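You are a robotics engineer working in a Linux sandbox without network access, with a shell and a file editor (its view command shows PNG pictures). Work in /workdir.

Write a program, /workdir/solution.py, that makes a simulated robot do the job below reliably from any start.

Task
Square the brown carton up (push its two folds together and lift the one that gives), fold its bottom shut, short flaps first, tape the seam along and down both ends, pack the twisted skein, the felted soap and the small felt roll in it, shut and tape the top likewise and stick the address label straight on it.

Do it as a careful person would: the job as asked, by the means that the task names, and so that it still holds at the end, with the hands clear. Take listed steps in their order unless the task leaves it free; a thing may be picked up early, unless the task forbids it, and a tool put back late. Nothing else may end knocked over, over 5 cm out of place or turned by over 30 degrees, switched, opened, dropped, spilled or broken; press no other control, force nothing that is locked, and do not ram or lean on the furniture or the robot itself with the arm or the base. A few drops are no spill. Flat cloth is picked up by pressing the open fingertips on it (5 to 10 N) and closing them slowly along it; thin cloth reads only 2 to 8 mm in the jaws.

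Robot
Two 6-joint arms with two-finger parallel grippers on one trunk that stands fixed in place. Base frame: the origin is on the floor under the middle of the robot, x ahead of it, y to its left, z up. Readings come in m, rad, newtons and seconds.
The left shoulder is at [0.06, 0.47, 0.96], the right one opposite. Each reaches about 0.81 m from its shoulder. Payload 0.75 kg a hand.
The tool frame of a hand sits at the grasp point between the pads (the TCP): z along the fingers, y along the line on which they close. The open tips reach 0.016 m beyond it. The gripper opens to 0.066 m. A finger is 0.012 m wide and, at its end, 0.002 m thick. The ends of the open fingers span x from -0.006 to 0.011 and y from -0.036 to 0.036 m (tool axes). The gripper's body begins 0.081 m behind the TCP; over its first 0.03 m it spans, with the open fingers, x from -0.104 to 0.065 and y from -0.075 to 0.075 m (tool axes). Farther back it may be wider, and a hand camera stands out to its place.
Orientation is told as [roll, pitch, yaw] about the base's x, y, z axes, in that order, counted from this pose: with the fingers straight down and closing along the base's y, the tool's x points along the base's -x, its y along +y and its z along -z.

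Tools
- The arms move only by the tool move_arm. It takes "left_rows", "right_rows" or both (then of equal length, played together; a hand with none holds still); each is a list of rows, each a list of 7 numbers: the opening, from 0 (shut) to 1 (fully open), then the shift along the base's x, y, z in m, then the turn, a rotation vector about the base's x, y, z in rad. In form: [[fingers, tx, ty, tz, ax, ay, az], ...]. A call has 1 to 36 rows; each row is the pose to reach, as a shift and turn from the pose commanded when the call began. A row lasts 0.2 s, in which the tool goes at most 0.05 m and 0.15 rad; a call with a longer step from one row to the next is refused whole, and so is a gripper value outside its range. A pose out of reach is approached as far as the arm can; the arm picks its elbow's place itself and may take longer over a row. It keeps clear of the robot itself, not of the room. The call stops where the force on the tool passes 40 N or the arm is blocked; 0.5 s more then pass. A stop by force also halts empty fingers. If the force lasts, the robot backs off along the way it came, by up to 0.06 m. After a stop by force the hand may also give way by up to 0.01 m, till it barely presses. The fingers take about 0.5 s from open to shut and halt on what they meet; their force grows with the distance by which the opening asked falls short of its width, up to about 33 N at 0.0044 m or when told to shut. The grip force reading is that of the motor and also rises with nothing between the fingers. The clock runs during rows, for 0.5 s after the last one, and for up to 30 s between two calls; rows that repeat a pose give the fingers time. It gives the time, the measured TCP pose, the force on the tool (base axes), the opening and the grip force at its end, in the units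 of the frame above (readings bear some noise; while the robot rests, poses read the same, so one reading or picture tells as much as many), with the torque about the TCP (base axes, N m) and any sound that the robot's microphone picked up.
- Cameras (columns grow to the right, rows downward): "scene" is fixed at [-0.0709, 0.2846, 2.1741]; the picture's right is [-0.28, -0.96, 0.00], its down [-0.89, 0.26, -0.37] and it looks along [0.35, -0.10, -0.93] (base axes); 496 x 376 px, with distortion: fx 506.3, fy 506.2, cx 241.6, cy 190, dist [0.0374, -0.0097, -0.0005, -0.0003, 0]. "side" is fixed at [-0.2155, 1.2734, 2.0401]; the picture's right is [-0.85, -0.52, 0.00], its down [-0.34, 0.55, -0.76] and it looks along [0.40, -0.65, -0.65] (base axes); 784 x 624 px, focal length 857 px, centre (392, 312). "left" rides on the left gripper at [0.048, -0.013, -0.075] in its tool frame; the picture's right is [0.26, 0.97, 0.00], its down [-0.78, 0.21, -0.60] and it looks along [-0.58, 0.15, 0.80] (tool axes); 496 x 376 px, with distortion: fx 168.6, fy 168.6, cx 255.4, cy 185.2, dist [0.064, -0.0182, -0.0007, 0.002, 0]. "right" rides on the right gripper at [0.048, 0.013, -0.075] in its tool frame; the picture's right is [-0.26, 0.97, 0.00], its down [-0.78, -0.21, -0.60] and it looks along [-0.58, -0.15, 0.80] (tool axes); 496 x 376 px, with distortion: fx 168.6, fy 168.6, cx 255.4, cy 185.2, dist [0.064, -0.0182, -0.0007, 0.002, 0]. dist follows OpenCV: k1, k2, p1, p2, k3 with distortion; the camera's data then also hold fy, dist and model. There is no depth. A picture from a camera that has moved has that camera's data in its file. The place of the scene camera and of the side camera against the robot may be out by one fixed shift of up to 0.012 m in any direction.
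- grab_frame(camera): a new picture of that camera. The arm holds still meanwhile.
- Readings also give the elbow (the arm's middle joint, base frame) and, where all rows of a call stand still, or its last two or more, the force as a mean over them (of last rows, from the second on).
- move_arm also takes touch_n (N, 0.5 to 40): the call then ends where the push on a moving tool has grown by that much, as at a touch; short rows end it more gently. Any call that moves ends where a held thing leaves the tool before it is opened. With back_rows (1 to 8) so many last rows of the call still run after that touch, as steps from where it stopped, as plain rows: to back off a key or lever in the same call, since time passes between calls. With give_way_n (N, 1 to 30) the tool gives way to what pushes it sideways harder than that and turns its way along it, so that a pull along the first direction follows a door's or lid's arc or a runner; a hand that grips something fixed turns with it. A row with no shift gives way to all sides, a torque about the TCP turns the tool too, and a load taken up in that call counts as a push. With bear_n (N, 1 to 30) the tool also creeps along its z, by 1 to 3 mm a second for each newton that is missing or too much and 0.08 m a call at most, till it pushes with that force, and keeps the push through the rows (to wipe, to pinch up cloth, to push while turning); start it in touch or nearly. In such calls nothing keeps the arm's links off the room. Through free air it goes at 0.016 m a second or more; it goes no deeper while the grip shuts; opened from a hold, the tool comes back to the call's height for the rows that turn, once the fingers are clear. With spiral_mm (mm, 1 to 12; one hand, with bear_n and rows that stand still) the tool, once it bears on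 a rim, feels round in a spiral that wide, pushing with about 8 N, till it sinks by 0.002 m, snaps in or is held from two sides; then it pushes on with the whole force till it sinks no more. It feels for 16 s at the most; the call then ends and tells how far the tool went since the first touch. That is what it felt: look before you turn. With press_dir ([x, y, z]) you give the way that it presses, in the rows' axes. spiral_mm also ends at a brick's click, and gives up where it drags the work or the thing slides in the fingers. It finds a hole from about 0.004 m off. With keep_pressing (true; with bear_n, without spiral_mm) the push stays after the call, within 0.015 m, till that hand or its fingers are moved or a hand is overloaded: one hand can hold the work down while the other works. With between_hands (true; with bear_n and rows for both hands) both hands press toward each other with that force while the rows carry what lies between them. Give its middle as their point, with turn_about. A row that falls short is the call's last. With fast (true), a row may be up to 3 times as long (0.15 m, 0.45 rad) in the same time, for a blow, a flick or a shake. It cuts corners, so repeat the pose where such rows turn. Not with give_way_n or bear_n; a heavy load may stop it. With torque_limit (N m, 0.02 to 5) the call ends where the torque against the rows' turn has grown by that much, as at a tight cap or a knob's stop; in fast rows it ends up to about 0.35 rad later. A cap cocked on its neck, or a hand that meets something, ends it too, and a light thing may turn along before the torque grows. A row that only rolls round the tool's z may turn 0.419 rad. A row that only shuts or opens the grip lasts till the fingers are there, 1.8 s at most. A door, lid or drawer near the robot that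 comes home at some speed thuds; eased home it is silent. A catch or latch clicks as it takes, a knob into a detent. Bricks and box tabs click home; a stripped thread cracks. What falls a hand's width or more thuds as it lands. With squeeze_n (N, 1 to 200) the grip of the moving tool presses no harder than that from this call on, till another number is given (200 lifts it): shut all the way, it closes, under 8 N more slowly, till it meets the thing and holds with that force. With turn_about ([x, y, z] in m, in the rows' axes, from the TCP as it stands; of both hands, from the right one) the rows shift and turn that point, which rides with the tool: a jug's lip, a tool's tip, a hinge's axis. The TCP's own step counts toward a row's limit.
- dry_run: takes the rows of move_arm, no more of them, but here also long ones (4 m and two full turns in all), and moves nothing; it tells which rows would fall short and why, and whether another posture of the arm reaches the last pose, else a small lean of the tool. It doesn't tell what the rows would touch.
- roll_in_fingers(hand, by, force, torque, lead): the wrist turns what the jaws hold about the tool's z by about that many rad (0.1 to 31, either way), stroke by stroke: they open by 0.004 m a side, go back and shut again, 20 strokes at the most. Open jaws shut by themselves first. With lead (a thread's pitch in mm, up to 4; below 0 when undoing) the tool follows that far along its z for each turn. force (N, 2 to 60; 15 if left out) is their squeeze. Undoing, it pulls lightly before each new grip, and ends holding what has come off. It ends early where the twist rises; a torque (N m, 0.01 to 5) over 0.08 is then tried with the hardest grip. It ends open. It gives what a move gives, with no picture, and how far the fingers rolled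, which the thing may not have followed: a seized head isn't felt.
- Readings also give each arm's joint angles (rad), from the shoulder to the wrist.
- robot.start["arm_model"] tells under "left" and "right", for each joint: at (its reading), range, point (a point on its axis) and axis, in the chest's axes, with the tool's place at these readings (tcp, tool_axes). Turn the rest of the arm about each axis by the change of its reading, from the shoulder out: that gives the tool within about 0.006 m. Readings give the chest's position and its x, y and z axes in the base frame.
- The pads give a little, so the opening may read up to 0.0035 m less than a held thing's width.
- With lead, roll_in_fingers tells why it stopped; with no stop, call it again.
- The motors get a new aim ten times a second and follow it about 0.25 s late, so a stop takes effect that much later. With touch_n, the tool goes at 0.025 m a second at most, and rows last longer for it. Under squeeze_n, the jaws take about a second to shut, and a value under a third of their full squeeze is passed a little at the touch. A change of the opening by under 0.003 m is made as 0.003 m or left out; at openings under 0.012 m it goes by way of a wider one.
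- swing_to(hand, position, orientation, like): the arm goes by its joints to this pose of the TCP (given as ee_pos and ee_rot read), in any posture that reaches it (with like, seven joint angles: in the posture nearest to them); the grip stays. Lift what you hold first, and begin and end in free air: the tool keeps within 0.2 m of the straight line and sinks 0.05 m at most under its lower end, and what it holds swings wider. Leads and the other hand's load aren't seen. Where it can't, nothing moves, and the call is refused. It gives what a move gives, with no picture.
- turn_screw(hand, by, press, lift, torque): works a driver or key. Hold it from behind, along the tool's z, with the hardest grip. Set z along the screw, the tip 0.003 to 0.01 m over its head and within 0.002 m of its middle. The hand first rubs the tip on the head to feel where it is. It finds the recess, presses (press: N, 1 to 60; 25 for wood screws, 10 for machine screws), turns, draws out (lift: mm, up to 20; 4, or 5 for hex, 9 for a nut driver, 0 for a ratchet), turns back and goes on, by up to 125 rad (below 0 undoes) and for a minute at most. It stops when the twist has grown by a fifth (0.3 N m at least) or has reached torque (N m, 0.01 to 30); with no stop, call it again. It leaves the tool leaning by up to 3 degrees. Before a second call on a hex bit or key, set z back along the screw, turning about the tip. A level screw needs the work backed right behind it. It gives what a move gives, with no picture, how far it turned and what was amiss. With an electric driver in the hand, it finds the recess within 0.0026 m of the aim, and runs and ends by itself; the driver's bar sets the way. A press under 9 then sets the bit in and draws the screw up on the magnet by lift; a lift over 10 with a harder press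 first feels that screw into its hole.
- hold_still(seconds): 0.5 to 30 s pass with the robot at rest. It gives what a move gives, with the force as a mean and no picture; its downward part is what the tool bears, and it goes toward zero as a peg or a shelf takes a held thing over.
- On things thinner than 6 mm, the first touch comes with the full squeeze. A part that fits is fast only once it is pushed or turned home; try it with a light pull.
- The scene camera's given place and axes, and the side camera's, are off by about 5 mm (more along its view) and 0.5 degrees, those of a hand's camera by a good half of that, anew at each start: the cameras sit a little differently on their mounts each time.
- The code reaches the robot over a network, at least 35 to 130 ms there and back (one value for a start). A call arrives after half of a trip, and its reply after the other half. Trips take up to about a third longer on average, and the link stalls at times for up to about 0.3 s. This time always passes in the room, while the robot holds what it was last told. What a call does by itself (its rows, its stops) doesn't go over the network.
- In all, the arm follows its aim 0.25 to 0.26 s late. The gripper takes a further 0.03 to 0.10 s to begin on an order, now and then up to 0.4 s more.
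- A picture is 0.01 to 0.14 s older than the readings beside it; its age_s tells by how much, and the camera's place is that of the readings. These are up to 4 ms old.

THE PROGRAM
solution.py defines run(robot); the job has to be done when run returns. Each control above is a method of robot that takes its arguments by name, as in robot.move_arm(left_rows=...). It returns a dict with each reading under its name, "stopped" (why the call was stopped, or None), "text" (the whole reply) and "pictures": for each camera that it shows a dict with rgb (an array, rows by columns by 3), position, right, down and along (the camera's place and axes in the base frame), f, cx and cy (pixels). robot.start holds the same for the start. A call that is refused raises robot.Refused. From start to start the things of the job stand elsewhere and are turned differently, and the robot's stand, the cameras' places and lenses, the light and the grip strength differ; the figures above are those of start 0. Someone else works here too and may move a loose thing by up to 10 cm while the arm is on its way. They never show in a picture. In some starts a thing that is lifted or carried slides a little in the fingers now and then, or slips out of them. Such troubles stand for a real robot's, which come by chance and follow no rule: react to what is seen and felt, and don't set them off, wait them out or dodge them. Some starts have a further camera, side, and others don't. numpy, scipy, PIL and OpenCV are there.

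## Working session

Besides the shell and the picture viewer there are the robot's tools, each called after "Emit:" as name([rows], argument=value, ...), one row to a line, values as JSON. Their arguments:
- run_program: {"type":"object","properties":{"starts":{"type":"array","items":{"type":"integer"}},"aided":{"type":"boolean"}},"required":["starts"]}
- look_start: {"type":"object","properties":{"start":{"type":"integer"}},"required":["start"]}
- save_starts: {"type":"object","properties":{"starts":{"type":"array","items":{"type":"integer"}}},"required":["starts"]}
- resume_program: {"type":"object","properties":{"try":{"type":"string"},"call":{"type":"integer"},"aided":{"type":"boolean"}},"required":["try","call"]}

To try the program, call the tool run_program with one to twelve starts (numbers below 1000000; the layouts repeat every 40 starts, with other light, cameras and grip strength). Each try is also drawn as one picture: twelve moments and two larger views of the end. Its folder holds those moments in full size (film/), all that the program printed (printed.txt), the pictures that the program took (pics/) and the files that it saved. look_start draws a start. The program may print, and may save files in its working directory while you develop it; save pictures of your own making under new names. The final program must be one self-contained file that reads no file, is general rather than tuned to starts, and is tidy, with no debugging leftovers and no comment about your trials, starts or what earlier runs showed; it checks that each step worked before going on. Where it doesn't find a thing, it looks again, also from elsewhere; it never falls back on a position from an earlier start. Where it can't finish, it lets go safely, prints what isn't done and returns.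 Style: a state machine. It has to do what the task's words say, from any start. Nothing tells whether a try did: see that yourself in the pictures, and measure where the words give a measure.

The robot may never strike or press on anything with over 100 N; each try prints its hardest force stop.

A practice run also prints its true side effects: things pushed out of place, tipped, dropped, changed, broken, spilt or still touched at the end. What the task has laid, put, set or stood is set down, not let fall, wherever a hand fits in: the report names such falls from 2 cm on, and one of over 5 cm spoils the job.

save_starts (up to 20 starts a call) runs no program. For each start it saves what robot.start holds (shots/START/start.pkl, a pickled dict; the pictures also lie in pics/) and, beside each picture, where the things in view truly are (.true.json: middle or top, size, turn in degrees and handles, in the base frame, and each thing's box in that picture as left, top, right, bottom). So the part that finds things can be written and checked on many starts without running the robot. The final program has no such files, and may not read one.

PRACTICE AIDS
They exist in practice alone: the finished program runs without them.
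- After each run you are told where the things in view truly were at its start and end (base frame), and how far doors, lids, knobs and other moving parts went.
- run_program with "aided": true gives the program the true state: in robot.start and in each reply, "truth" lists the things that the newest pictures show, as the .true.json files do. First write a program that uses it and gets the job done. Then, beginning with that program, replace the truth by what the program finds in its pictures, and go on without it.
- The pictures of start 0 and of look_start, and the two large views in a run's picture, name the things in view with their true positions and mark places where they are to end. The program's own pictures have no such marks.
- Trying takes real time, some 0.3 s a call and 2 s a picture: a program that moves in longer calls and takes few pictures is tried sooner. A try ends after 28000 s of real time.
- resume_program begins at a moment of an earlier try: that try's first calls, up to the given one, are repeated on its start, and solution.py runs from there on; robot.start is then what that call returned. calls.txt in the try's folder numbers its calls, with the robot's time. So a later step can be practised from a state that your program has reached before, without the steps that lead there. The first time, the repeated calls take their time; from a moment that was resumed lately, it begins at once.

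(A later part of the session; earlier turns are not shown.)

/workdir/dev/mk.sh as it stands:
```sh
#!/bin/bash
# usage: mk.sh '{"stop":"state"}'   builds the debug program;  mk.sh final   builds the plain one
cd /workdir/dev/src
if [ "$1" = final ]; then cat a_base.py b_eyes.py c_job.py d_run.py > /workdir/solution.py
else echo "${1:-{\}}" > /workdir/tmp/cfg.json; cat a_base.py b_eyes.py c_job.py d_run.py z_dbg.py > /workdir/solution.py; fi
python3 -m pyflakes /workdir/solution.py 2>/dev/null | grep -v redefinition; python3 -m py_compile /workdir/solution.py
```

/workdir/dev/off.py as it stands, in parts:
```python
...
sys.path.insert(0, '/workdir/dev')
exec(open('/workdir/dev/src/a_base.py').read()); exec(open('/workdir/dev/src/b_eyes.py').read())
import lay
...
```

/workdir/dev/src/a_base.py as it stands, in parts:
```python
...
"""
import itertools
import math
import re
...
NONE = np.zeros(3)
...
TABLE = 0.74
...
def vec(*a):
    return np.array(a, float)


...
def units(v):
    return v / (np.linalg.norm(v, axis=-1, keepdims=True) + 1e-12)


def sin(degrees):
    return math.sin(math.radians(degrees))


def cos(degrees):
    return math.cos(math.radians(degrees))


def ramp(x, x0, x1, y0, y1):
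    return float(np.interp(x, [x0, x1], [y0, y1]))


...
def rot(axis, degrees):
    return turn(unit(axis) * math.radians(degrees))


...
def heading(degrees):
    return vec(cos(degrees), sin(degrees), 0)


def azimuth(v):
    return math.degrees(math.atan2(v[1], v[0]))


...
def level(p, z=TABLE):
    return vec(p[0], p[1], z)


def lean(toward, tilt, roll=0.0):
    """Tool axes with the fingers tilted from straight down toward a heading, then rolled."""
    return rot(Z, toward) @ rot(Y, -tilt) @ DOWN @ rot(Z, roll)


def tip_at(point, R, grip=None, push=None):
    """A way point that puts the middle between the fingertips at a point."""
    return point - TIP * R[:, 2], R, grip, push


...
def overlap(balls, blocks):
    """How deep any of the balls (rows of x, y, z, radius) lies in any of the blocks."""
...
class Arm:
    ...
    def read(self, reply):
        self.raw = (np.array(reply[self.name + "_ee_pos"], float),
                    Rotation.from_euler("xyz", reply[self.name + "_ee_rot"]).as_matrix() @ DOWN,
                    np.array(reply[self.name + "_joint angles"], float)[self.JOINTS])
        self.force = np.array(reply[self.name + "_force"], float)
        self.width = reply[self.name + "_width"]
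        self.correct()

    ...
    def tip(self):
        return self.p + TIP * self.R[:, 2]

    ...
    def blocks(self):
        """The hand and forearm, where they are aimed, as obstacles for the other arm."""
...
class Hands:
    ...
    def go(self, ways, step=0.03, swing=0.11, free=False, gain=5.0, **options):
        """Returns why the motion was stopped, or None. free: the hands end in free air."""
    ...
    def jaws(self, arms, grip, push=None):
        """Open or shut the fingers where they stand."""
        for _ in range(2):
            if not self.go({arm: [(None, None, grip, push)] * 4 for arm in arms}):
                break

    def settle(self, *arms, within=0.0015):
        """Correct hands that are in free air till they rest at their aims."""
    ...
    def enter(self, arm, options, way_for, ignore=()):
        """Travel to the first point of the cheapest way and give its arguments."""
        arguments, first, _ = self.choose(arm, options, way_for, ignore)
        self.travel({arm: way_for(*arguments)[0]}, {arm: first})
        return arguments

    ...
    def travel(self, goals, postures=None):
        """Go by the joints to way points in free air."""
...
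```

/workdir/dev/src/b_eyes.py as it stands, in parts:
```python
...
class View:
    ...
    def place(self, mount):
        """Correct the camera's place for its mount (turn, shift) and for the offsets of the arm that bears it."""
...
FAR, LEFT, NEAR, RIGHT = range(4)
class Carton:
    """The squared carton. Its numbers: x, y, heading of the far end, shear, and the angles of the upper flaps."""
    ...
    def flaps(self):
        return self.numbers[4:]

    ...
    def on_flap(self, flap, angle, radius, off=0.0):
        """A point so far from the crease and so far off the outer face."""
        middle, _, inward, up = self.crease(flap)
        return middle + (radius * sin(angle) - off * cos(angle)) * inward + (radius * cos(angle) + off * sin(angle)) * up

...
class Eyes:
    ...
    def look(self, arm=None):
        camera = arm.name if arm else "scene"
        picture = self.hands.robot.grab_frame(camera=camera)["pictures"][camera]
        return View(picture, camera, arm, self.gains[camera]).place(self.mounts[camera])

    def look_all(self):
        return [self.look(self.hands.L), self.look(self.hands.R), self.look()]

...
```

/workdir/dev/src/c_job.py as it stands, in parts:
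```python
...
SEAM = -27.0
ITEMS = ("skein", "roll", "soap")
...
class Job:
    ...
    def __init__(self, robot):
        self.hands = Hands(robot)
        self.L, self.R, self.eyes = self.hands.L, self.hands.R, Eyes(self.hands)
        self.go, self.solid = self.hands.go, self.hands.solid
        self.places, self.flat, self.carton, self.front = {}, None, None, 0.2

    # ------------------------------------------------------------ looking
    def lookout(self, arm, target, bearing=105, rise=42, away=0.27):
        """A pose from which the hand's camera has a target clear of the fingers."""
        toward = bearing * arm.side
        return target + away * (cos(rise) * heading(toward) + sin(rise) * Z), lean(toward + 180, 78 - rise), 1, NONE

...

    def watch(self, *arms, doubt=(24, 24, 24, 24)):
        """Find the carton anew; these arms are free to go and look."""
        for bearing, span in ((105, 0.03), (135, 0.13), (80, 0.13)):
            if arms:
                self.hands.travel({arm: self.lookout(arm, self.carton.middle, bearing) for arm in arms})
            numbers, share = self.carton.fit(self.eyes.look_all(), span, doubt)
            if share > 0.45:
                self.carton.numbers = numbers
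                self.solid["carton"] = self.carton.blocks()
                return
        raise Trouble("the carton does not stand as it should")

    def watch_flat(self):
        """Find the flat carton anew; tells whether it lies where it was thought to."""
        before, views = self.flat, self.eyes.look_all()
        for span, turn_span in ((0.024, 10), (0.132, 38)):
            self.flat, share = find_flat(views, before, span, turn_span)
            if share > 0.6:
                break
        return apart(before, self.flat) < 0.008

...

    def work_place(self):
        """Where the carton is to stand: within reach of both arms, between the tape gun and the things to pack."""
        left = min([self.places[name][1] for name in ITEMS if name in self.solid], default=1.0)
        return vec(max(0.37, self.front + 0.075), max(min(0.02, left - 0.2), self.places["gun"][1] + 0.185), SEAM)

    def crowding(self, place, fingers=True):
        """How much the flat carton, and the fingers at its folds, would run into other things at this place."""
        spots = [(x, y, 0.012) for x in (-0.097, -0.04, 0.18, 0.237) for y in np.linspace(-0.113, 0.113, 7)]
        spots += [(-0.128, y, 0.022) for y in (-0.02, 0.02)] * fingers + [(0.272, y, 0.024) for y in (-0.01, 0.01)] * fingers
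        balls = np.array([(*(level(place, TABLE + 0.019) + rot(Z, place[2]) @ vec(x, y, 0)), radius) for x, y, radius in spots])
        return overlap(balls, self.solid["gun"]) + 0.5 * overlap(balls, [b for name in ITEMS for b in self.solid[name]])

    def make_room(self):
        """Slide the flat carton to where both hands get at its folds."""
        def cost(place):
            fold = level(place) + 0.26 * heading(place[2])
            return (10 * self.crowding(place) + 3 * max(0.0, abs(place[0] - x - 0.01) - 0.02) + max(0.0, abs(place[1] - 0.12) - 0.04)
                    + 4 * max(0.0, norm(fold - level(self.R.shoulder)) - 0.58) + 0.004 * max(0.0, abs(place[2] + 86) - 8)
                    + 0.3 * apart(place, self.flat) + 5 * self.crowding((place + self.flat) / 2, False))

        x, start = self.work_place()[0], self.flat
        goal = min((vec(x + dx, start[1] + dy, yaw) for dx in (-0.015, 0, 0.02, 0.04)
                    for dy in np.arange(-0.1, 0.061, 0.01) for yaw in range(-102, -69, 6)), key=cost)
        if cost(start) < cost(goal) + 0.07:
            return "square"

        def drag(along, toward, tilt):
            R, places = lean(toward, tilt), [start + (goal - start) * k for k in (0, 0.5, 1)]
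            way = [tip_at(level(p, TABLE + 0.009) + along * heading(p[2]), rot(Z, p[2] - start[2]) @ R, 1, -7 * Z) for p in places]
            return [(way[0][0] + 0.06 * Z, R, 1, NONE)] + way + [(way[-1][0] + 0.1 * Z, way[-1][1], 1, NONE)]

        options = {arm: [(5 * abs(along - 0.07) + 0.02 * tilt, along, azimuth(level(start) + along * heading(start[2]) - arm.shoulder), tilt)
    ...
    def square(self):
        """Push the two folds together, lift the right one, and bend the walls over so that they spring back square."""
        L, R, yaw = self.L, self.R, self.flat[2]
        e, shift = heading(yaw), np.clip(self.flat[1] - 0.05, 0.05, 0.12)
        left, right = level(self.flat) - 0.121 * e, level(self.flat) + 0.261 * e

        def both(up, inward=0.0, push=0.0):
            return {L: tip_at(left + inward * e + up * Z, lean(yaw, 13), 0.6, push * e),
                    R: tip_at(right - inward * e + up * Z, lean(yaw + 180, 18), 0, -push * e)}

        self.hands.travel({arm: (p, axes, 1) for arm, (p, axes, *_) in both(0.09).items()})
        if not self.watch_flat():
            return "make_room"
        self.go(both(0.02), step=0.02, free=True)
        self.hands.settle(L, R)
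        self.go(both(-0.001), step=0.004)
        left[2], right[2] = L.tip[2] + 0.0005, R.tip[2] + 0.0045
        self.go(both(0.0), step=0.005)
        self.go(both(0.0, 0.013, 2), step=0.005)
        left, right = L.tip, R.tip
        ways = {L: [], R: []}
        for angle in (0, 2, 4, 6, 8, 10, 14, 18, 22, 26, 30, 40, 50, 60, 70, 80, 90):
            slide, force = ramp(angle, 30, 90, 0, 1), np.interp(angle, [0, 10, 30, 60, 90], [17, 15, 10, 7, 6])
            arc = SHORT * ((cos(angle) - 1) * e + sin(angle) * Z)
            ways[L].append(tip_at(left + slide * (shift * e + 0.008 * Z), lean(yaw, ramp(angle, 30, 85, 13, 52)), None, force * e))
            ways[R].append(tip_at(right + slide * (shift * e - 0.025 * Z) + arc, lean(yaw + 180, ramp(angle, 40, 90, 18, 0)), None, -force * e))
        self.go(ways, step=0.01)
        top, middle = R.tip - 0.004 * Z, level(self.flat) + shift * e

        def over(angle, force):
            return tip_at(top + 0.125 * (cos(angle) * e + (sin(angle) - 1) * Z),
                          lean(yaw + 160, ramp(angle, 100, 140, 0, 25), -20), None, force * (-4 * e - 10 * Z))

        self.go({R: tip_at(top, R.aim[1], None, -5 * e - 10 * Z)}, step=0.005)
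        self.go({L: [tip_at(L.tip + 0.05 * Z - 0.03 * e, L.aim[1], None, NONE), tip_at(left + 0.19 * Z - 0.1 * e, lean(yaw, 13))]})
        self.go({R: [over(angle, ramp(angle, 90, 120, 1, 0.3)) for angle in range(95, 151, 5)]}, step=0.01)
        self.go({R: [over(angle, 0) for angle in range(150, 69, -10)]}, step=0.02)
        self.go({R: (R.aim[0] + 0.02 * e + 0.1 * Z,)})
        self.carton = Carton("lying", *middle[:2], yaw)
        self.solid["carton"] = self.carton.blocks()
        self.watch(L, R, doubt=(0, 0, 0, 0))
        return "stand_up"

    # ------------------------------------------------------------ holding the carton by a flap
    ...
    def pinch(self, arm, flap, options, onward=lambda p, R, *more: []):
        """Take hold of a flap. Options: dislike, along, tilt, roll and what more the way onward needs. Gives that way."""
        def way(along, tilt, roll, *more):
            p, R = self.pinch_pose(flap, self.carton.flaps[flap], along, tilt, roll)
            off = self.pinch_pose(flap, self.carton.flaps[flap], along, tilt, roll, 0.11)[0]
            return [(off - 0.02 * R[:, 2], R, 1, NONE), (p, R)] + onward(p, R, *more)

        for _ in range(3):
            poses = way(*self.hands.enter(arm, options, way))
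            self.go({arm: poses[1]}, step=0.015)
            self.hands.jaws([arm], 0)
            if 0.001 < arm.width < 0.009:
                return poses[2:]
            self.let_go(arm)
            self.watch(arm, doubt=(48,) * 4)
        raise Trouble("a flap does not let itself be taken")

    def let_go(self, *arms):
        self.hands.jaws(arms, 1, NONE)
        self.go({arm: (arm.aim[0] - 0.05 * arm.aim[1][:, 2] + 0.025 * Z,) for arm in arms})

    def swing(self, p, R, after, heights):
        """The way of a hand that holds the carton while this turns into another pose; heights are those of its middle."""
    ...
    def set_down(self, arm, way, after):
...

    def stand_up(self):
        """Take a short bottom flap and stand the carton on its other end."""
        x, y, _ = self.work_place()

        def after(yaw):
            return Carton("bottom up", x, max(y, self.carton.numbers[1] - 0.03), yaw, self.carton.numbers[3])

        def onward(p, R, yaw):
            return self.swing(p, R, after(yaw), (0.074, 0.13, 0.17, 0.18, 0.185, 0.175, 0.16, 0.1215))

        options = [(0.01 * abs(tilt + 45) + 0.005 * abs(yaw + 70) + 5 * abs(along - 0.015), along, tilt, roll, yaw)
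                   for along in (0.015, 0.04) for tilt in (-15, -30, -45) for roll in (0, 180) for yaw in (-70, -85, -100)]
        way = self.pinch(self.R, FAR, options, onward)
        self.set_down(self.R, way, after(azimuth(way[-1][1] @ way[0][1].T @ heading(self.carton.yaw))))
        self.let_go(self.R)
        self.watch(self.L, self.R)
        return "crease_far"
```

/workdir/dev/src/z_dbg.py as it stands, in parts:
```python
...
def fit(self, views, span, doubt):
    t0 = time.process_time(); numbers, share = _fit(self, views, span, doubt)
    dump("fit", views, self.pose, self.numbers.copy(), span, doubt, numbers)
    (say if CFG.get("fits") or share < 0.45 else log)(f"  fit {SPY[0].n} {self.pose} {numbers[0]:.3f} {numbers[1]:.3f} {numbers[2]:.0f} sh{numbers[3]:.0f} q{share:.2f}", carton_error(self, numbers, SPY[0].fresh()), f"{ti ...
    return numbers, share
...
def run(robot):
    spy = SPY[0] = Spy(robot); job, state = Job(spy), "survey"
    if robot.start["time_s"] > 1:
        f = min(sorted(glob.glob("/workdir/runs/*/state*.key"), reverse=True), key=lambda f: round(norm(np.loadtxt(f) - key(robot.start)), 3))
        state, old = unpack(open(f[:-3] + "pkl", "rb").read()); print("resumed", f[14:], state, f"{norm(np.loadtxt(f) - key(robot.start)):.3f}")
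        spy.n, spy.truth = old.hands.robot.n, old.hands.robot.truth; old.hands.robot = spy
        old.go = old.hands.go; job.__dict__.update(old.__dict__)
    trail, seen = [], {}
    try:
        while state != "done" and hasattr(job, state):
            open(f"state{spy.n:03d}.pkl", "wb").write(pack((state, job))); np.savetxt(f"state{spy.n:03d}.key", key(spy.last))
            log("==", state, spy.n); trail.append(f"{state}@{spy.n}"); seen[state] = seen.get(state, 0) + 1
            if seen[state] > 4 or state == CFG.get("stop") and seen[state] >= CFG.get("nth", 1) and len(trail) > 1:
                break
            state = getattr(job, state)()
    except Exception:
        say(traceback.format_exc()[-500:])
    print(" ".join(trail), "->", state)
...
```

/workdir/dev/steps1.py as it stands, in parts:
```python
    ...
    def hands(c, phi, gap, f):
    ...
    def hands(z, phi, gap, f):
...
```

```bash
cd /workdir; python3 - <<'E'
s=open('dev/src/c_job.py').read()
a=s.index("    def watch(self"); b=s.index("    def watch_flat")
s=s[:a]+'''    def watch(self, *arms, doubt=(24, 24, 24, 24)):
        """Find the carton anew, and tell whether it shows as it should; these arms are free to go and look."""
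        for bearing, span in ((105, 0.03), (135, 0.13), (80, 0.13)):
            if arms:
                self.hands.travel({arm: self.lookout(arm, self.carton.middle, bearing) for arm in arms})
            numbers, share = self.carton.fit(self.eyes.look_all(), span, doubt)
            if share > (0.66 if len(arms) == 2 else 0.55):
                self.carton.numbers = numbers
                self.solid["carton"] = self.carton.blocks()
                return True
        return False

'''+s[b:]
a=s.index("    def work_place(self"); b=s.index("    def crowding")
s=s[:a]+'''    def berth(self, yaw, wish):
        """A place for the standing carton at the table's front, as near to the y wished for as other things allow."""
        x = max(0.36, self.front + 0.03 + 0.05 * abs(cos(yaw)) + 0.025 * abs(sin(yaw)))
        rim = np.array([rot(Z, yaw) @ vec(a, b, 0.03) for a in np.linspace(-0.105, 0.105, 5) for b in (-0.07, 0, 0.07)])
        things = [b for name in ITEMS for b in self.solid.get(name, [])]

        def cost(y):
            balls = np.column_stack([rim + vec(x, y, TABLE), np.full(len(rim), 0.045)])
            return abs(y - wish) + 8 * overlap(balls, self.solid["gun"]) + 5 * overlap(balls, things)

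        return vec(x, min(np.arange(-0.08, 0.12, 0.005), key=cost), yaw)

'''+s[b:]
s=s.replace("x, start = self.work_place()[0], self.flat","x, start = max(0.37, self.front + 0.07), self.flat")
s=s.replace("if cost(start) < cost(goal) + 0.07:","if cost(start) < cost(goal) + 0.07 * self.visits[\"make_room\"]:")
s=s.replace("self.places, self.flat, self.carton, self.front = {}, None, None, 0.2","self.places, self.flat, self.carton, self.front = {}, None, None, 0.2\n        self.visits = collections.Counter()")
s=s.replace('''            way = [tip_at(level(p, TABLE + 0.009) + along * heading(p[2]), rot(Z, p[2] - start[2]) @ R, 1, -7 * Z) for p in places]
''','''            way = [tip_at(level(p, TABLE + 0.007) + along * heading(p[2]), rot(Z, p[2] - start[2]) @ R, 1,
                          4 * units(level(p - start, 0)) - 6 * Z) for p in places]
''')
a=s.index("        left, right = level(self.flat) - 0.121"); b=s.index("        left, right = L.tip, R.tip")
s=s[:a]+'''        left, right = level(self.flat) - 0.122 * e, level(self.flat) + 0.259 * e

        def both(up):
            return {L: tip_at(left + up * Z, lean(yaw, 4), 0.6), R: tip_at(right + up * Z, lean(yaw + 180, 18), 0)}

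        self.hands.travel({arm: (p, axes, 1) for arm, (p, axes, *_) in both(0.09).items()})
        if not self.watch_flat():
            return "make_room"
        self.go(both(0.02), step=0.02, free=True)
        self.hands.settle(L, R, within=0.003)
        self.go(both(-0.007), step=0.004)
        left[2] = L.tip[2] + 0.002
        self.go({L: [tip_at(left, L.aim[1]), tip_at(left + 0.021 * e, L.aim[1], None, 3 * e)]}, step=0.004)
'''+s[b:]
s=s.replace("lean(yaw, ramp(angle, 30, 85, 13, 52))","lean(yaw, ramp(angle, 14, 85, 4, 52))")
s=s.replace("level(self.flat) + shift * e\n","level(self.flat) + (shift + 0.005) * e\n")
s=s.replace('''        self.watch(L, R, doubt=(0, 0, 0, 0))
        return "stand_up"
''','''        if self.watch(L, R, doubt=(0, 0, 0, 0)):
            return "stand_up"
        del self.solid["carton"]
        self.watch_flat()
        return "make_room"
''')
a=s.index("    def stand_up(self")
s=s[:a]+'''    def carry(self, arm, place):
        """Slide the carton, which this hand holds, to a place."""
        after = Carton(self.carton.pose, *place)
        after.numbers[3:] = self.carton.numbers[3:]
        lift = self.carton.lift
        self.set_down(arm, self.swing(*arm.aim, after, (lift + 0.004, lift + 0.01, lift + 0.01, lift + 0.01, lift + 0.008, lift)), after)

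    def stand_up(self):
        """Take a short bottom flap and stand the carton on its other end."""
        goals = {yaw: Carton("bottom up", *self.berth(yaw, 0.03), self.carton.numbers[3]) for yaw in (-85, -70, -55)}

        def onward(p, R, yaw):
            return self.swing(p, R, goals[yaw], (0.074, 0.13, 0.17, 0.18, 0.185, 0.175, 0.16, 0.1215))

        options = [(0.01 * abs(tilt - 45) + 0.01 * abs(yaw + 85) + 5 * abs(along + 0.015), along, tilt, roll, yaw)
                   for along in (-0.015, -0.04) for tilt in (30, 45, 55) for roll in (0, 180) for yaw in goals]
        way, yaw = self.pinch(self.L, NEAR, options, onward)
        self.set_down(self.L, way, goals[yaw])
        self.let_go(self.L)
        self.watch(self.L, self.R)
        return "fold_short"

    # ------------------------------------------------------------ shutting an end

    def fold_short(self):
        """Crease the far short flap so that it stays down, then fold the near one and keep a finger on it."""
        L, R = self.L, self.R
        goal = Carton(self.carton.pose, *self.berth(-90, -0.01))
        options = [(0.02 * abs(tilt - 20), -0.03, tilt, 0) for tilt in (5, 20, 30)]
        self.pinch(L, LEFT, options, lambda p, axes: self.swing(p, axes, goal, [goal.lift] * 3))
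        self.carry(L, goal.numbers[:3])
        self.go({L: (None, None, None, -4 * Z)})
        self.watch(R)
        middle, run, inward, _ = self.carton.crease(FAR)

        def crease(tilt):
            path = ((-0.08, 0.085), (-0.071, 0.048), (-0.036, 0.048), (-0.016, 0.044), (0.002, 0.03), (0.006, 0), (0.006, -0.024), (0, -0.024))
            return [tip_at(middle + 0.028 * run + x * inward + z * Z, lean(azimuth(run), tilt), 1) for x, z in path]

        way = crease(*self.hands.enter(R, [(0.02 * tilt, tilt) for tilt in (10, 18, 26)], crease))
        self.go({R: way[1]}, free=True)
        self.go({R: way[2:-1]}, step=0.012)
        self.go({R: [(*way[-1][:2], grip) for grip in (0.8, 0.6, 0.4, 0.2)]})
        self.hands.jaws([R], 0)
        self.let_go(L)
        self.watch(doubt=(0, 0, 16, 0)) if False else None
        middle, run, inward, _ = self.carton.crease(NEAR)
        axes, aside = lean(self.carton.yaw, 45), -0.072 * run
        arc = [tip_at(self.carton.on_flap(NEAR, angle, 0.046, 0.004) + aside, axes, 0.65, ramp(angle, 0, 100, 0, 4) * -Z)
               for angle in range(0, 106, 15)]
        self.hands.travel({L: (arc[0][0] - 0.04 * inward + 0.03 * Z, axes, 0.65)})
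        self.go({L: (arc[0][0] - 0.03 * inward,)}, free=True)
        self.go({L: arc}, step=0.012)
        self.hands.jaws([L], 0)
        self.hands.jaws([R], 1)
        self.go({R: (R.aim[0] + 0.11 * Z + 0.006 * -inward,)}, step=0.02)
        self.carton.flaps[[FAR, NEAR]] = 92, 100
        self.watch(R)
        return "fold_long"

    def fold_long(self):
        """Fold the right long flap over the short ones, then the left one, and hold both down with the left hand."""
        L, R = self.L, self.R
        self.carry(L, self.berth(SEAM, 0.015))
        self.go({L: (None, None, None, -4 * Z)})
        self.watch(R)
        carton = self.carton
        inward = carton.crease(RIGHT)[2]

        def push(tilt, roll):
            axes = lean(azimuth(inward), tilt, roll)
            upper = 0.034 * axes[:, 1] * np.sign(axes[2, 1])
            arc = [tip_at(carton.on_flap(RIGHT, angle, ramp(angle, 45, 90, 0.056, 0.045), 0.004) + 0.005 * heading(carton.yaw) - upper,
                          axes, 1, ramp(angle, 45, 90, 0, 12) * -Z) for angle in range(0, 91, 10)]
            return [(arc[0][0] - 0.05 * inward + 0.02 * Z, axes, 1), (arc[0][0] - 0.03 * inward, axes)] + arc

        way = push(*self.hands.enter(R, [(0.0, 45, roll) for roll in (90, -90)], push))
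        self.go({R: way[1:]}, step=0.012)
        self.hands.jaws([L], 1, NONE)
        inward, axes = carton.crease(LEFT)[2], lean(carton.yaw, 35)

        def straddle(angle):
            grip = ramp(angle, 30, 90, 1, 0.6)
            point = carton.on_flap(LEFT, angle, ramp(angle, 0, 90, 0.055, 0.048), 0.0025) - 0.065 * heading(carton.yaw)
            return tip_at(point + 0.033 * grip * inward, axes, grip,
                          ramp(angle, 0, 20, 0, 6) * cos(angle) * inward - np.interp(angle, [0, 60, 90], [0, 6, 16]) * Z)

        self.go({L: (L.aim[0] + 0.06 * Z, axes)}, step=0.02)
        self.go({L: [straddle(angle) for angle in (0, 10, 20, 30, 45, 55, 65, 75, 85, 90)]}, step=0.01)
        self.go({R: [(R.p + 0.03 * Z, None, None, NONE), (R.p + 0.08 * Z + 0.06 * inward,)]})
        carton.flaps[:] = 90
        self.watch(R)
        return "take_gun"
'''
s=s.replace("        self.watch(doubt=(0, 0, 16, 0)) if False else None\n","")
s=s.replace('''            poses = way(*self.hands.enter(arm, options, way))
''','''            chosen = self.hands.enter(arm, options, way)
            poses = way(*chosen)
''').replace("                return poses[2:]\n","                return poses[2:], *chosen[3:]\n")
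open('dev/src/c_job.py','w').write(s)
s=open('dev/src/a_base.py').read()
s=s.replace("import itertools\n","import collections\nimport itertools\n")
open('dev/src/a_base.py','w').write(s)
s=open('dev/src/z_dbg.py').read()
s=s.replace("            state = getattr(job, state)()","            job.visits[state] += 1\n            state = getattr(job, state)()")
s=s.replace('traceback.format_exc()[-500:]','"".join(traceback.format_exc().splitlines(True)[-4:])')
s=s.replace("share < 0.45","share < 0.66")
open('dev/src/z_dbg.py','w').write(s)
E
dev/mk.sh '{"fits":1}'
```

```text
(no output)
```

Emit:
run_program(starts=[0,5,21], aided=true)

```text
start 0: the program ran to its end; ended at 121 s after 83 calls; force stops 0; side effects: none; picture: runs/062_start0/film.png
truly, at the start (base frame, m): brown carton middle [0.495, 0.122, 0.742], turned -85.0 degrees; twisted skein middle [0.518, 0.536, 0.758], turned 175.0 degrees; brown carton inside top [0.451, 0.119, 0.813], turned -85.0 degrees; felted soap middle [0.387, 0.399, 0.756], turned 102.0 degrees; small felt roll middle [0.474, 0.335, 0.759], turned -74.0 degrees; address label middle [0.499, -0.385, 0.815], turned -81.0 degrees; leaflet middle [0.709, 0.42, 0.887], turned -88.0 degrees; brown carton left bottom flap middle [0.41, 0.15, 0.748], turned to 0.0 degrees (shut 90.0, open 0.0); brown carton left wall middle [0.492, 0.157, 0.748], turned to 2.0 degrees (shut 90.0, open 0.0); brown carton back bottom flap middle [0.421, -0.024, 0.751], turned to 0.0 degrees (shut 90.0, open 0.0); brown carton left top flap middle [0.574, 0.164, 0.748], turned to 0.0 degrees (shut 90.0, open 0.0); brown carton front bottom flap middle [0.409, 0.115, 0.742], turned to 0.0 degrees (shut 90.0, open 0.0); brown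 carton front top flap middle [0.581, 0.13, 0.742], turned to 0.0 degrees (shut 90.0, open 0.0); brown carton back wall middle [0.507, -0.017, 0.751], turned to 178.0 degrees (shut 90.0, open 0.0); teal tape gun middle [0.531, -0.195, 0.769], turned -3.0 degrees; brown carton back top flap middle [0.593, -0.01, 0.751], turned to 0.0 degrees (shut 90.0, open 0.0)
truly, at the end (base frame, m): brown carton middle [0.398, 0.285, 0.742], turned -93.0 degrees; twisted skein middle [0.518, 0.536, 0.758], turned 175.0 degrees; brown carton inside top [0.354, 0.288, 0.813], turned -93.0 degrees; felted soap middle [0.372, 0.433, 0.756], turned 87.0 degrees; small felt roll middle [0.461, 0.454, 0.759], turned -89.0 degrees; address label middle [0.499, -0.385, 0.815], turned -81.0 degrees; brown carton back bottom flap middle [0.305, 0.155, 0.78], turned to 0.1 degrees (shut 90.0, open 0.0); brown carton back wall middle [0.391, 0.15, 0.78], turned to 165.7 degrees (shut 90.0, open 0.0); brown carton right bottom flap middle [0.307, 0.117, 0.759], turned to -0.0 degrees (shut 90.0, open 0.0); brown carton left bottom flap middle [0.318, 0.328, 0.763], turned to 0.0 degrees (shut 90.0, open 0.0); brown carton front bottom flap middle [0.312, 0.29, 0.742], turned to 0.3 degrees (shut 90.0, open 0.0); brown carton right wall middle [0.389, 0.112, 0.759], turned to 14.3 degrees (shut 90.0, open 0.0); brown carton left wall middle [0.4, 0.323, 0.763], turned to 14.3 degrees (shut 90.0, open 0.0); brown carton back top flap middle [0.477, 0.145, 0.78], turned to 0.4 degrees (shut 90.0, open 0.0); brown carton right top flap middle [0.471, 0.108, 0.759], turned to 0.0 degrees (shut 90.0, open 0.0); brown carton left top flap middle [0.483, 0.319, 0.763], turned to 0.0 degrees (shut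 90.0, open 0.0)
truly, parts that move: brown carton left bottom flap turns from 90 (shut) to 0 (open) degrees: 0 at the start, 0 to 0 on the way, 0 at the end; brown carton left wall turns from 90 (shut) to 0 (open) degrees: 2 at the start, 2 to 108.6 on the way, 14.3 at the end; brown carton back bottom flap turns from 90 (shut) to 0 (open) degrees: 0 at the start, 0 to 0.1 on the way, 0.1 at the end; brown carton left top flap turns from 90 (shut) to 0 (open) degrees: 0 at the start, 0 to 0 on the way, 0 at the end; brown carton front bottom flap turns from 90 (shut) to 0 (open) degrees: 0 at the start, 0 to 0.4 on the way, 0.3 at the end; brown carton front top flap turns from 90 (shut) to 0 (open) degrees: 0 at the start, 0 to 0.6 on the way, 0.4 at the end; brown carton back wall turns from 90 (shut) to 0 (open) degrees: 178 at the start, 71.4 to 178 on the way, 165.7 at the end; brown carton back top flap turns from 90 (shut) to 0 (open) degrees: 0 at the start, 0 to 0.4 on the way, 0.4 at the end
  fit 58 lying 0.416 0.046 -100 sh-3 q0.31 ? ? ? ? 1s
  fit 62 lying 0.419 0.134 -94 sh-0 q0.50 ? -22,-3,30@1/0 ? ? 1s
  fit 66 lying 0.425 0.134 -95 sh1 q0.47 ? -16,1,30@0/0 ? ? 1s
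  choose right [0.17, 42.816, 6.0] [ 0.7  0.7  1.3  0.   1.  -0. ] 3.65
survey@0 make_room@31 make_room@41 square@41 make_room@69 make_room@73 make_room@83 -> make_room

start 5: the program ran to its end; ended at 172 s after 107 calls; force stops 2, the hardest at 43 N; side effects: none; picture: runs/062_start5/film.png
truly, at the start (base frame, m): brown carton middle [0.422, 0.247, 0.742], turned -72.0 degrees; twisted skein middle [0.352, 0.605, 0.758], turned 81.0 degrees; brown carton inside top [0.379, 0.233, 0.813], turned -72.0 degrees; felted soap middle [0.432, 0.432, 0.756], turned -76.0 degrees; small felt roll middle [0.483, 0.611, 0.759], turned 141.0 degrees; address label middle [0.499, -0.306, 0.815], turned -103.0 degrees; brown carton back bottom flap middle [0.383, 0.087, 0.751], turned to 0.0 degrees (shut 90.0, open 0.0); brown carton front bottom flap middle [0.34, 0.221, 0.742], turned to 0.0 degrees (shut 90.0, open 0.0); brown carton back wall middle [0.465, 0.114, 0.751], turned to 178.0 degrees (shut 90.0, open 0.0); brown carton left bottom flap middle [0.333, 0.255, 0.748], turned to 0.0 degrees (shut 90.0, open 0.0); brown carton left wall middle [0.411, 0.281, 0.748], turned to 2.0 degrees (shut 90.0, open 0.0); brown carton back top flap middle [0.547, 0.141, 0.751], turned to 0.0 degrees (shut 90.0, open 0.0); teal tape gun middle [0.539, -0.127, 0.769], turned 11.0 degrees; brown carton front top flap middle [0.504, 0.274, 0.742], turned to 0.0 degrees (shut 90.0, open 0.0); brown carton left top flap middle [0.489, 0.306, 0.748], turned to 0.0 degrees (shut 90.0, open 0.0); leaflet middle [0.638, 0.352, 0.887], turned -85.0 degrees
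truly, at the end (base frame, m): brown carton middle [0.343, 0.159, 0.742], turned -78.0 degrees; twisted skein middle [0.352, 0.605, 0.758], turned 81.0 degrees; brown carton inside top [0.299, 0.15, 0.813], turned -78.0 degrees; felted soap middle [0.432, 0.432, 0.756], turned -76.0 degrees; small felt roll middle [0.483, 0.611, 0.759], turned 141.0 degrees; address label middle [0.499, -0.306, 0.815], turned -103.0 degrees; brown carton left top flap middle [0.417, 0.21, 0.748], turned to -0.3 degrees (shut 90.0, open 0.0); brown carton left wall middle [0.336, 0.193, 0.748], turned to 2.0 degrees (shut 90.0, open 0.0); brown carton front top flap middle [0.428, 0.176, 0.742], turned to 0.5 degrees (shut 90.0, open 0.0); teal tape gun middle [0.547, -0.145, 0.769], turned 10.0 degrees; leaflet middle [0.638, 0.352, 0.887], turned -85.0 degrees; brown carton right wall middle [0.379, -0.013, 0.744], turned to 2.0 degrees (shut 90.0, open 0.0); label feeder middle [0.525, -0.312, 0.777], turned -103.0 degrees; brown carton left bottom flap middle [0.255, 0.176, 0.748], turned to -0.3 degrees (shut 90.0, open 0.0); brown carton right bottom flap middle [0.298, -0.029, 0.744], turned to -0.0 degrees (shut 90.0, open 0.0); brown carton right top flap middle [0.459, 0.004, 0.744], turned to -0.0 degrees (shut 90.0, open 0.0)
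truly, parts that move: brown carton back bottom flap turns from 90 (shut) to 0 (open) degrees: 0 at the start, 0 to 0.4 on the way, 0.4 at the end; brown carton front bottom flap turns from 90 (shut) to 0 (open) degrees: 0 at the start, 0 to 1.3 on the way, 0.4 at the end; brown carton back wall turns from 90 (shut) to 0 (open) degrees: 178 at the start, 178 to 178 on the way, 178 at the end; brown carton left bottom flap turns from 90 (shut) to 0 (open) degrees: 0 at the start, -0.9 to 0 on the way, -0.3 at the end; brown carton left wall turns from 90 (shut) to 0 (open) degrees: 2 at the start, 2 to 2 on the way, 2 at the end; brown carton back top flap turns from 90 (shut) to 0 (open) degrees: 0 at the start, -0.6 to 0.5 on the way, 0.5 at the end; brown carton front top flap turns from 90 (shut) to 0 (open) degrees: 0 at the start, 0 to 0.5 on the way, 0.5 at the end; brown carton left top flap turns from 90 (shut) to 0 (open) degrees: 0 at the start, -0.3 to 0.3 on the way, -0.3 at the end
  choose right [0.17, 52.996, 12.0] [ 0.9  1.2  0.4  0.   1.3 -0. ] 7.65
  STOP 49 square:1049 stopped in row 27 (left hand): the force on the tool passed its limit at 43 N (the readings are from after the
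  fit 58 lying 0.434 0.023 -73 sh-2 q0.41 ? ? ? ? 1s
  fit 62 lying 0.524 0.011 -82 sh-2 q0.40 ? ? ? ? 1s
  fit 66 lying 0.441 0.026 -72 sh-2 q0.45 ? ? ? ? 1s
  STOP 87 square:1049 stopped in row 22 (left hand): the force on the tool passed its limit at 40 N (the readings are from after the
  fit 96 lying 0.405 0.018 -80 sh-2 q0.42 ? ? ? 33,-1,-9@1/0 1s
  fit 100 lying 0.402 0.025 -79 sh-3 q0.46 ? ? ? 29,7,-9@8/0 1s
  fit 104 lying 0.387 0.028 -71 sh-2 q0.42 ? ? ? 16,2,-9@-0/0 1s
survey@0 make_room@31 make_room@41 square@41 make_room@69 make_room@79 square@79 make_room@107 -> make_room

start 21: the program ran to its end; ended at 110 s after 77 calls; force stops 0; side effects: none; picture: runs/062_start21/film.png
truly, at the start (base frame, m): brown carton middle [0.483, 0.067, 0.742], turned -98.0 degrees; twisted skein middle [0.428, 0.463, 0.758], turned -109.0 degrees; brown carton inside top [0.438, 0.073, 0.813], turned -98.0 degrees; felted soap middle [0.462, 0.316, 0.756], turned -43.0 degrees; small felt roll middle [0.585, 0.368, 0.759], turned 101.0 degrees; address label middle [0.571, -0.427, 0.815], turned -76.0 degrees; brown carton back bottom flap middle [0.378, -0.06, 0.751], turned to 0.0 degrees (shut 90.0, open 0.0); brown carton back wall middle [0.464, -0.072, 0.751], turned to 178.0 degrees (shut 90.0, open 0.0); brown carton front bottom flap middle [0.397, 0.079, 0.742], turned to 0.0 degrees (shut 90.0, open 0.0); brown carton left bottom flap middle [0.406, 0.113, 0.748], turned to 0.0 degrees (shut 90.0, open 0.0); brown carton back top flap middle [0.549, -0.083, 0.751], turned to 0.0 degrees (shut 90.0, open 0.0); brown carton left wall middle [0.487, 0.102, 0.748], turned to 2.0 degrees (shut 90.0, open 0.0); brown carton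 front top flap middle [0.568, 0.055, 0.742], turned to 0.0 degrees (shut 90.0, open 0.0); brown carton left top flap middle [0.569, 0.091, 0.748], turned to 0.0 degrees (shut 90.0, open 0.0); leaflet middle [0.734, 0.32, 0.887], turned -90.0 degrees; teal tape gun middle [0.603, -0.22, 0.769], turned 20.0 degrees
truly, at the end (base frame, m): brown carton middle [0.455, 0.059, 0.742], turned -88.0 degrees; twisted skein middle [0.428, 0.463, 0.758], turned -109.0 degrees; brown carton inside top [0.41, 0.057, 0.813], turned -88.0 degrees; felted soap middle [0.462, 0.316, 0.756], turned -43.0 degrees; small felt roll middle [0.585, 0.368, 0.759], turned 101.0 degrees; address label middle [0.571, -0.427, 0.815], turned -76.0 degrees; brown carton left wall middle [0.453, 0.099, 0.769], turned to 19.9 degrees (shut 90.0, open 0.0); brown carton right wall middle [0.462, -0.112, 0.766], turned to 19.9 degrees (shut 90.0, open 0.0); brown carton right bottom flap middle [0.379, -0.116, 0.766], turned to -0.0 degrees (shut 90.0, open 0.0); brown carton back wall middle [0.46, -0.072, 0.793], turned to 160.1 degrees (shut 90.0, open 0.0); brown carton left top flap middle [0.535, 0.102, 0.769], turned to -0.0 degrees (shut 90.0, open 0.0); brown carton left bottom flap middle [0.371, 0.096, 0.769], turned to 0.0 degrees (shut 90.0, open 0.0); brown carton right top flap middle [0.544, -0.109, 0.766], turned to -0.0 degrees (shut 90.0, open 0.0); brown carton back bottom flap middle [0.374, -0.076, 0.793], turned to 0.0 degrees (shut 90.0, open 0.0); brown carton back top flap middle [0.546, -0.069, 0.793], turned to 0.0 degrees (shut 90.0, open 0.0); brown carton front top flap middle [0.541, 0.063, 0.742], turned to 0.6 degrees (shut 90.0, open 0.0)
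truly, parts that move: brown carton back bottom flap turns from 90 (shut) to 0 (open) degrees: 0 at the start, 0 to 0 on the way, 0 at the end; brown carton back wall turns from 90 (shut) to 0 (open) degrees: 178 at the start, 141.1 to 178 on the way, 160.1 at the end; brown carton front bottom flap turns from 90 (shut) to 0 (open) degrees: 0 at the start, 0 to 0.6 on the way, 0.6 at the end; brown carton left bottom flap turns from 90 (shut) to 0 (open) degrees: 0 at the start, 0 to 0 on the way, 0 at the end; brown carton back top flap turns from 90 (shut) to 0 (open) degrees: 0 at the start, 0 to 0 on the way, 0 at the end; brown carton left wall turns from 90 (shut) to 0 (open) degrees: 2 at the start, 2 to 38.9 on the way, 19.9 at the end; brown carton front top flap turns from 90 (shut) to 0 (open) degrees: 0 at the start, 0 to 0.6 on the way, 0.6 at the end; brown carton left top flap turns from 90 (shut) to 0 (open) degrees: 0 at the start, 0 to 0 on the way, -0 at the end
  STOP 49 square:1049 stopped in row 28 (right hand): the arm was blocked (hand on something outside); the commanded pose is now the
  fit 58 lying 0.447 0.044 -88 sh-4 q0.47 -5,10,21@2/0 ? ? -8,-9,0@-1/1 1s
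  fit 62 lying 0.446 0.136 -86 sh-0 q0.45 ? ? ? ? 1s
  fit 66 lying 0.444 0.133 -88 sh0 q0.57 ? ? ? ? 1s
survey@0 make_room@31 make_room@41 square@41 make_room@69 make_room@73 square@73 make_room@77 -> make_room
```

```bash
cd /workdir; for s in 0 5 21; do echo "--- $s"; grep -E "square:|flat|STOP|heard" runs/062_start$s/log.txt | head -15 | cut -c1-170; done; ls runs/062_start0/film
```

```text
--- 0
  flat [  0.49    0.121 -85.304] 0.91 ([0.495, 0.122, 0.742], -85.0)
  flat [  0.488   0.123 -84.985] 0.82 ([0.495, 0.122, 0.742], -85.0)
  flat [  0.441   0.114 -91.968] 0.85 ([0.442, 0.114, 0.742], -90.0)
  flat [  0.438   0.116 -90.816] 0.83 ([0.442, 0.114, 0.742], -90.0)
 [46 65s square:1037] l [0.445 0.236 0.759] e[ 0  0 -1] r0 F[ 1 -2  2] w0.04 r [ 0.432 -0.146  0.761] e[ 0 -1  1] r0 F[1 1 3] w0.0
 [47 67s square:1039] l [0.443 0.236 0.737] e[-2  0  4] r0 F[-7  4 12] w0.04 r [ 0.431 -0.147  0.741] e[-1 -2  8] r1 F[-16 -14  25] w0.0
 [48 69s square:1041] l [0.441 0.21  0.74 ] e[-3 -5  2] r1 F[-6  6  2] w0.04
 [49 76s square:1049] l [0.428 0.133 0.749] e[-10 -13   1] r2 F[-4  2  2] w0.04 r [ 0.42  -0.056  0.86 ] e[-13  15   4] r2 F[ -7 -10   0] w0.0
 [50 77s square:1056] r [ 0.42  -0.052  0.858] e[-1  4  2] r1 F[ 6  3 12] w0.0
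 [51 80s square:1057] l [0.444 0.307 0.928] e[ 0 -3 -2] r1 F[ 2 -1 -3] w0.04
 [52 85s square:1058] r [0.422 0.051 0.789] e[-2 -1 -5] r1 F[-6 -8  2] w0.0
 [53 90s square:1059] r [ 0.419 -0.099  0.844] e[ 0  0 -5] r1 F[ 8  8 -1] w0.0
 [54 91s square:1060] r [ 0.419 -0.117  0.947] e[ 1  2 -1] r1 F[-1  0 -4] w0.0
  flat [  0.463   0.091 -95.737] 0.42 ([0.445, 0.221, 0.742], -93.0)
  flat [  0.45    0.081 -90.817] 0.39 ([0.445, 0.221, 0.742], -93.0)
--- 5
  flat [  0.426   0.244 -71.759] 0.81 ([0.422, 0.247, 0.742], -72.0)
  flat [  0.423   0.244 -72.087] 0.78 ([0.422, 0.247, 0.742], -72.0)
  flat [  0.389   0.162 -76.691] 0.85 ([0.388, 0.162, 0.742], -76.0)
  flat [  0.389   0.162 -75.737] 0.86 ([0.388, 0.162, 0.742], -76.0)
 [46 69s square:1037] l [0.36  0.281 0.761] e[0 1 1] r0 F[ 1 -1  3] w0.04 r [ 0.449 -0.09   0.761] e[1 1 1] r0 F[2 2 2] w0.0
 [47 71s square:1039] l [0.359 0.281 0.737] e[-1  0  4] r1 F[-7  4 22] w0.0391 r [ 0.448 -0.092  0.74 ] e[ 0 -1  7] r1 F[-10  -9  14] w0.0
 [48 73s square:1041] l [0.366 0.256 0.739] e[ 0 -4  1] r0 F[-6  3  2] w0.04
 [49 79s square:1049] l [0.393 0.201 0.742] e[0 0 0] r0 F[-2  2  4] w0.04 r [ 0.483 -0.115  0.854] e[0 0 0] r0 F[ 8  5 -1] w0.0
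  STOP 49 square:1049 stopped in row 27 (left hand): the force on the tool passed its limit at 43 N (the readings are from after the
 [50 81s square:1056] r [ 0.479 -0.117  0.846] e[-3 -2 -3] r1 F[ 9 -1  1] w0.0
 [51 83s square:1057] l [0.346 0.351 0.934] e[ 3 -2  5] r1 F[ 0  0 -4] w0.04
 [52 89s square:1058] r [ 0.453 -0.004  0.801] e[-5  6 14] r2 F[-6 -6  2] w0.0
 [53 93s square:1059] r [ 0.493 -0.152  0.857] e[ 0  5 15] r2 F[10  8  0] w0.0
 [54 94s square:1060] r [ 0.497 -0.171  0.956] e[ 0  5 14] r2 F[ 2  0 -3] w0.0
  flat [  0.402   0.149 -66.41 ] 0.39 ([0.397, 0.135, 0.757], -75.0)
--- 21
  flat [  0.488   0.062 -99.546] 0.83 ([0.483, 0.067, 0.742], -98.0)
  flat [  0.483   0.066 -98.514] 0.85 ([0.483, 0.067, 0.742], -98.0)
  flat [  0.436   0.087 -95.221] 0.90 ([0.436, 0.092, 0.742], -95.0)
  flat [  0.437   0.089 -95.242] 0.86 ([0.436, 0.092, 0.742], -95.0)
 [46 65s square:1037] l [0.448 0.21  0.761] e[0 1 1] r0 F[ 1 -1  3] w0.04 r [ 0.414 -0.172  0.76 ] e[ 1 -1  0] r0 F[2 0 2] w0.0
 [47 67s square:1039] l [0.448 0.21  0.736] e[1 1 3] r0 F[-2  1 10] w0.0392 r [ 0.411 -0.173  0.74 ] e[-1 -2  7] r1 F[-14 -13  25] w0.0
 [48 69s square:1041] l [0.442 0.181 0.74 ] e[-4 -7  1] r1 F[-7  4  1] w0.04
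 [49 75s square:1049] l [0.447 0.165 0.743] e[0 0 0] r0 F[ 1 -3  3] w0.0396 r [ 0.454 -0.153  0.85 ] e[0 0 0] r0 F[10  5 -2] w0.0
  STOP 49 square:1049 stopped in row 28 (right hand): the arm was blocked (hand on something outside); the commanded pose is now the
 [50 77s square:1056] r [ 0.444 -0.144  0.846] e[-10   9   0] r2 F[4 4 1] w0.0
 [51 79s square:1057] l [0.461 0.29  0.935] e[10 10  6] r2 F[ 1  0 -3] w0.04
 [52 84s square:1058] r [ 0.462 -0.043  0.799] e[-2  1 15] r2 F[-6 -6  2] w0.0
 [53 88s square:1059] r [ 0.453 -0.195  0.854] e[ 2  0 16] r2 F[ 9  6 -2] w0.0
 [54 90s square:1060] r [ 0.452 -0.214  0.953] e[ 3  1 14] r2 F[ 0  0 -4] w0.0
  flat [  0.465   0.06  -87.002] 0.47 ([0.455, 0.059, 0.742], -88.0)
00_0s.png
01_12s.png
02_31s.png
03_50s.png
04_59s.png
05_63s.png
06_85s.png
07_94s.png
08_104s.png
09_105s.png
10_121s.png
11_121s.png
```

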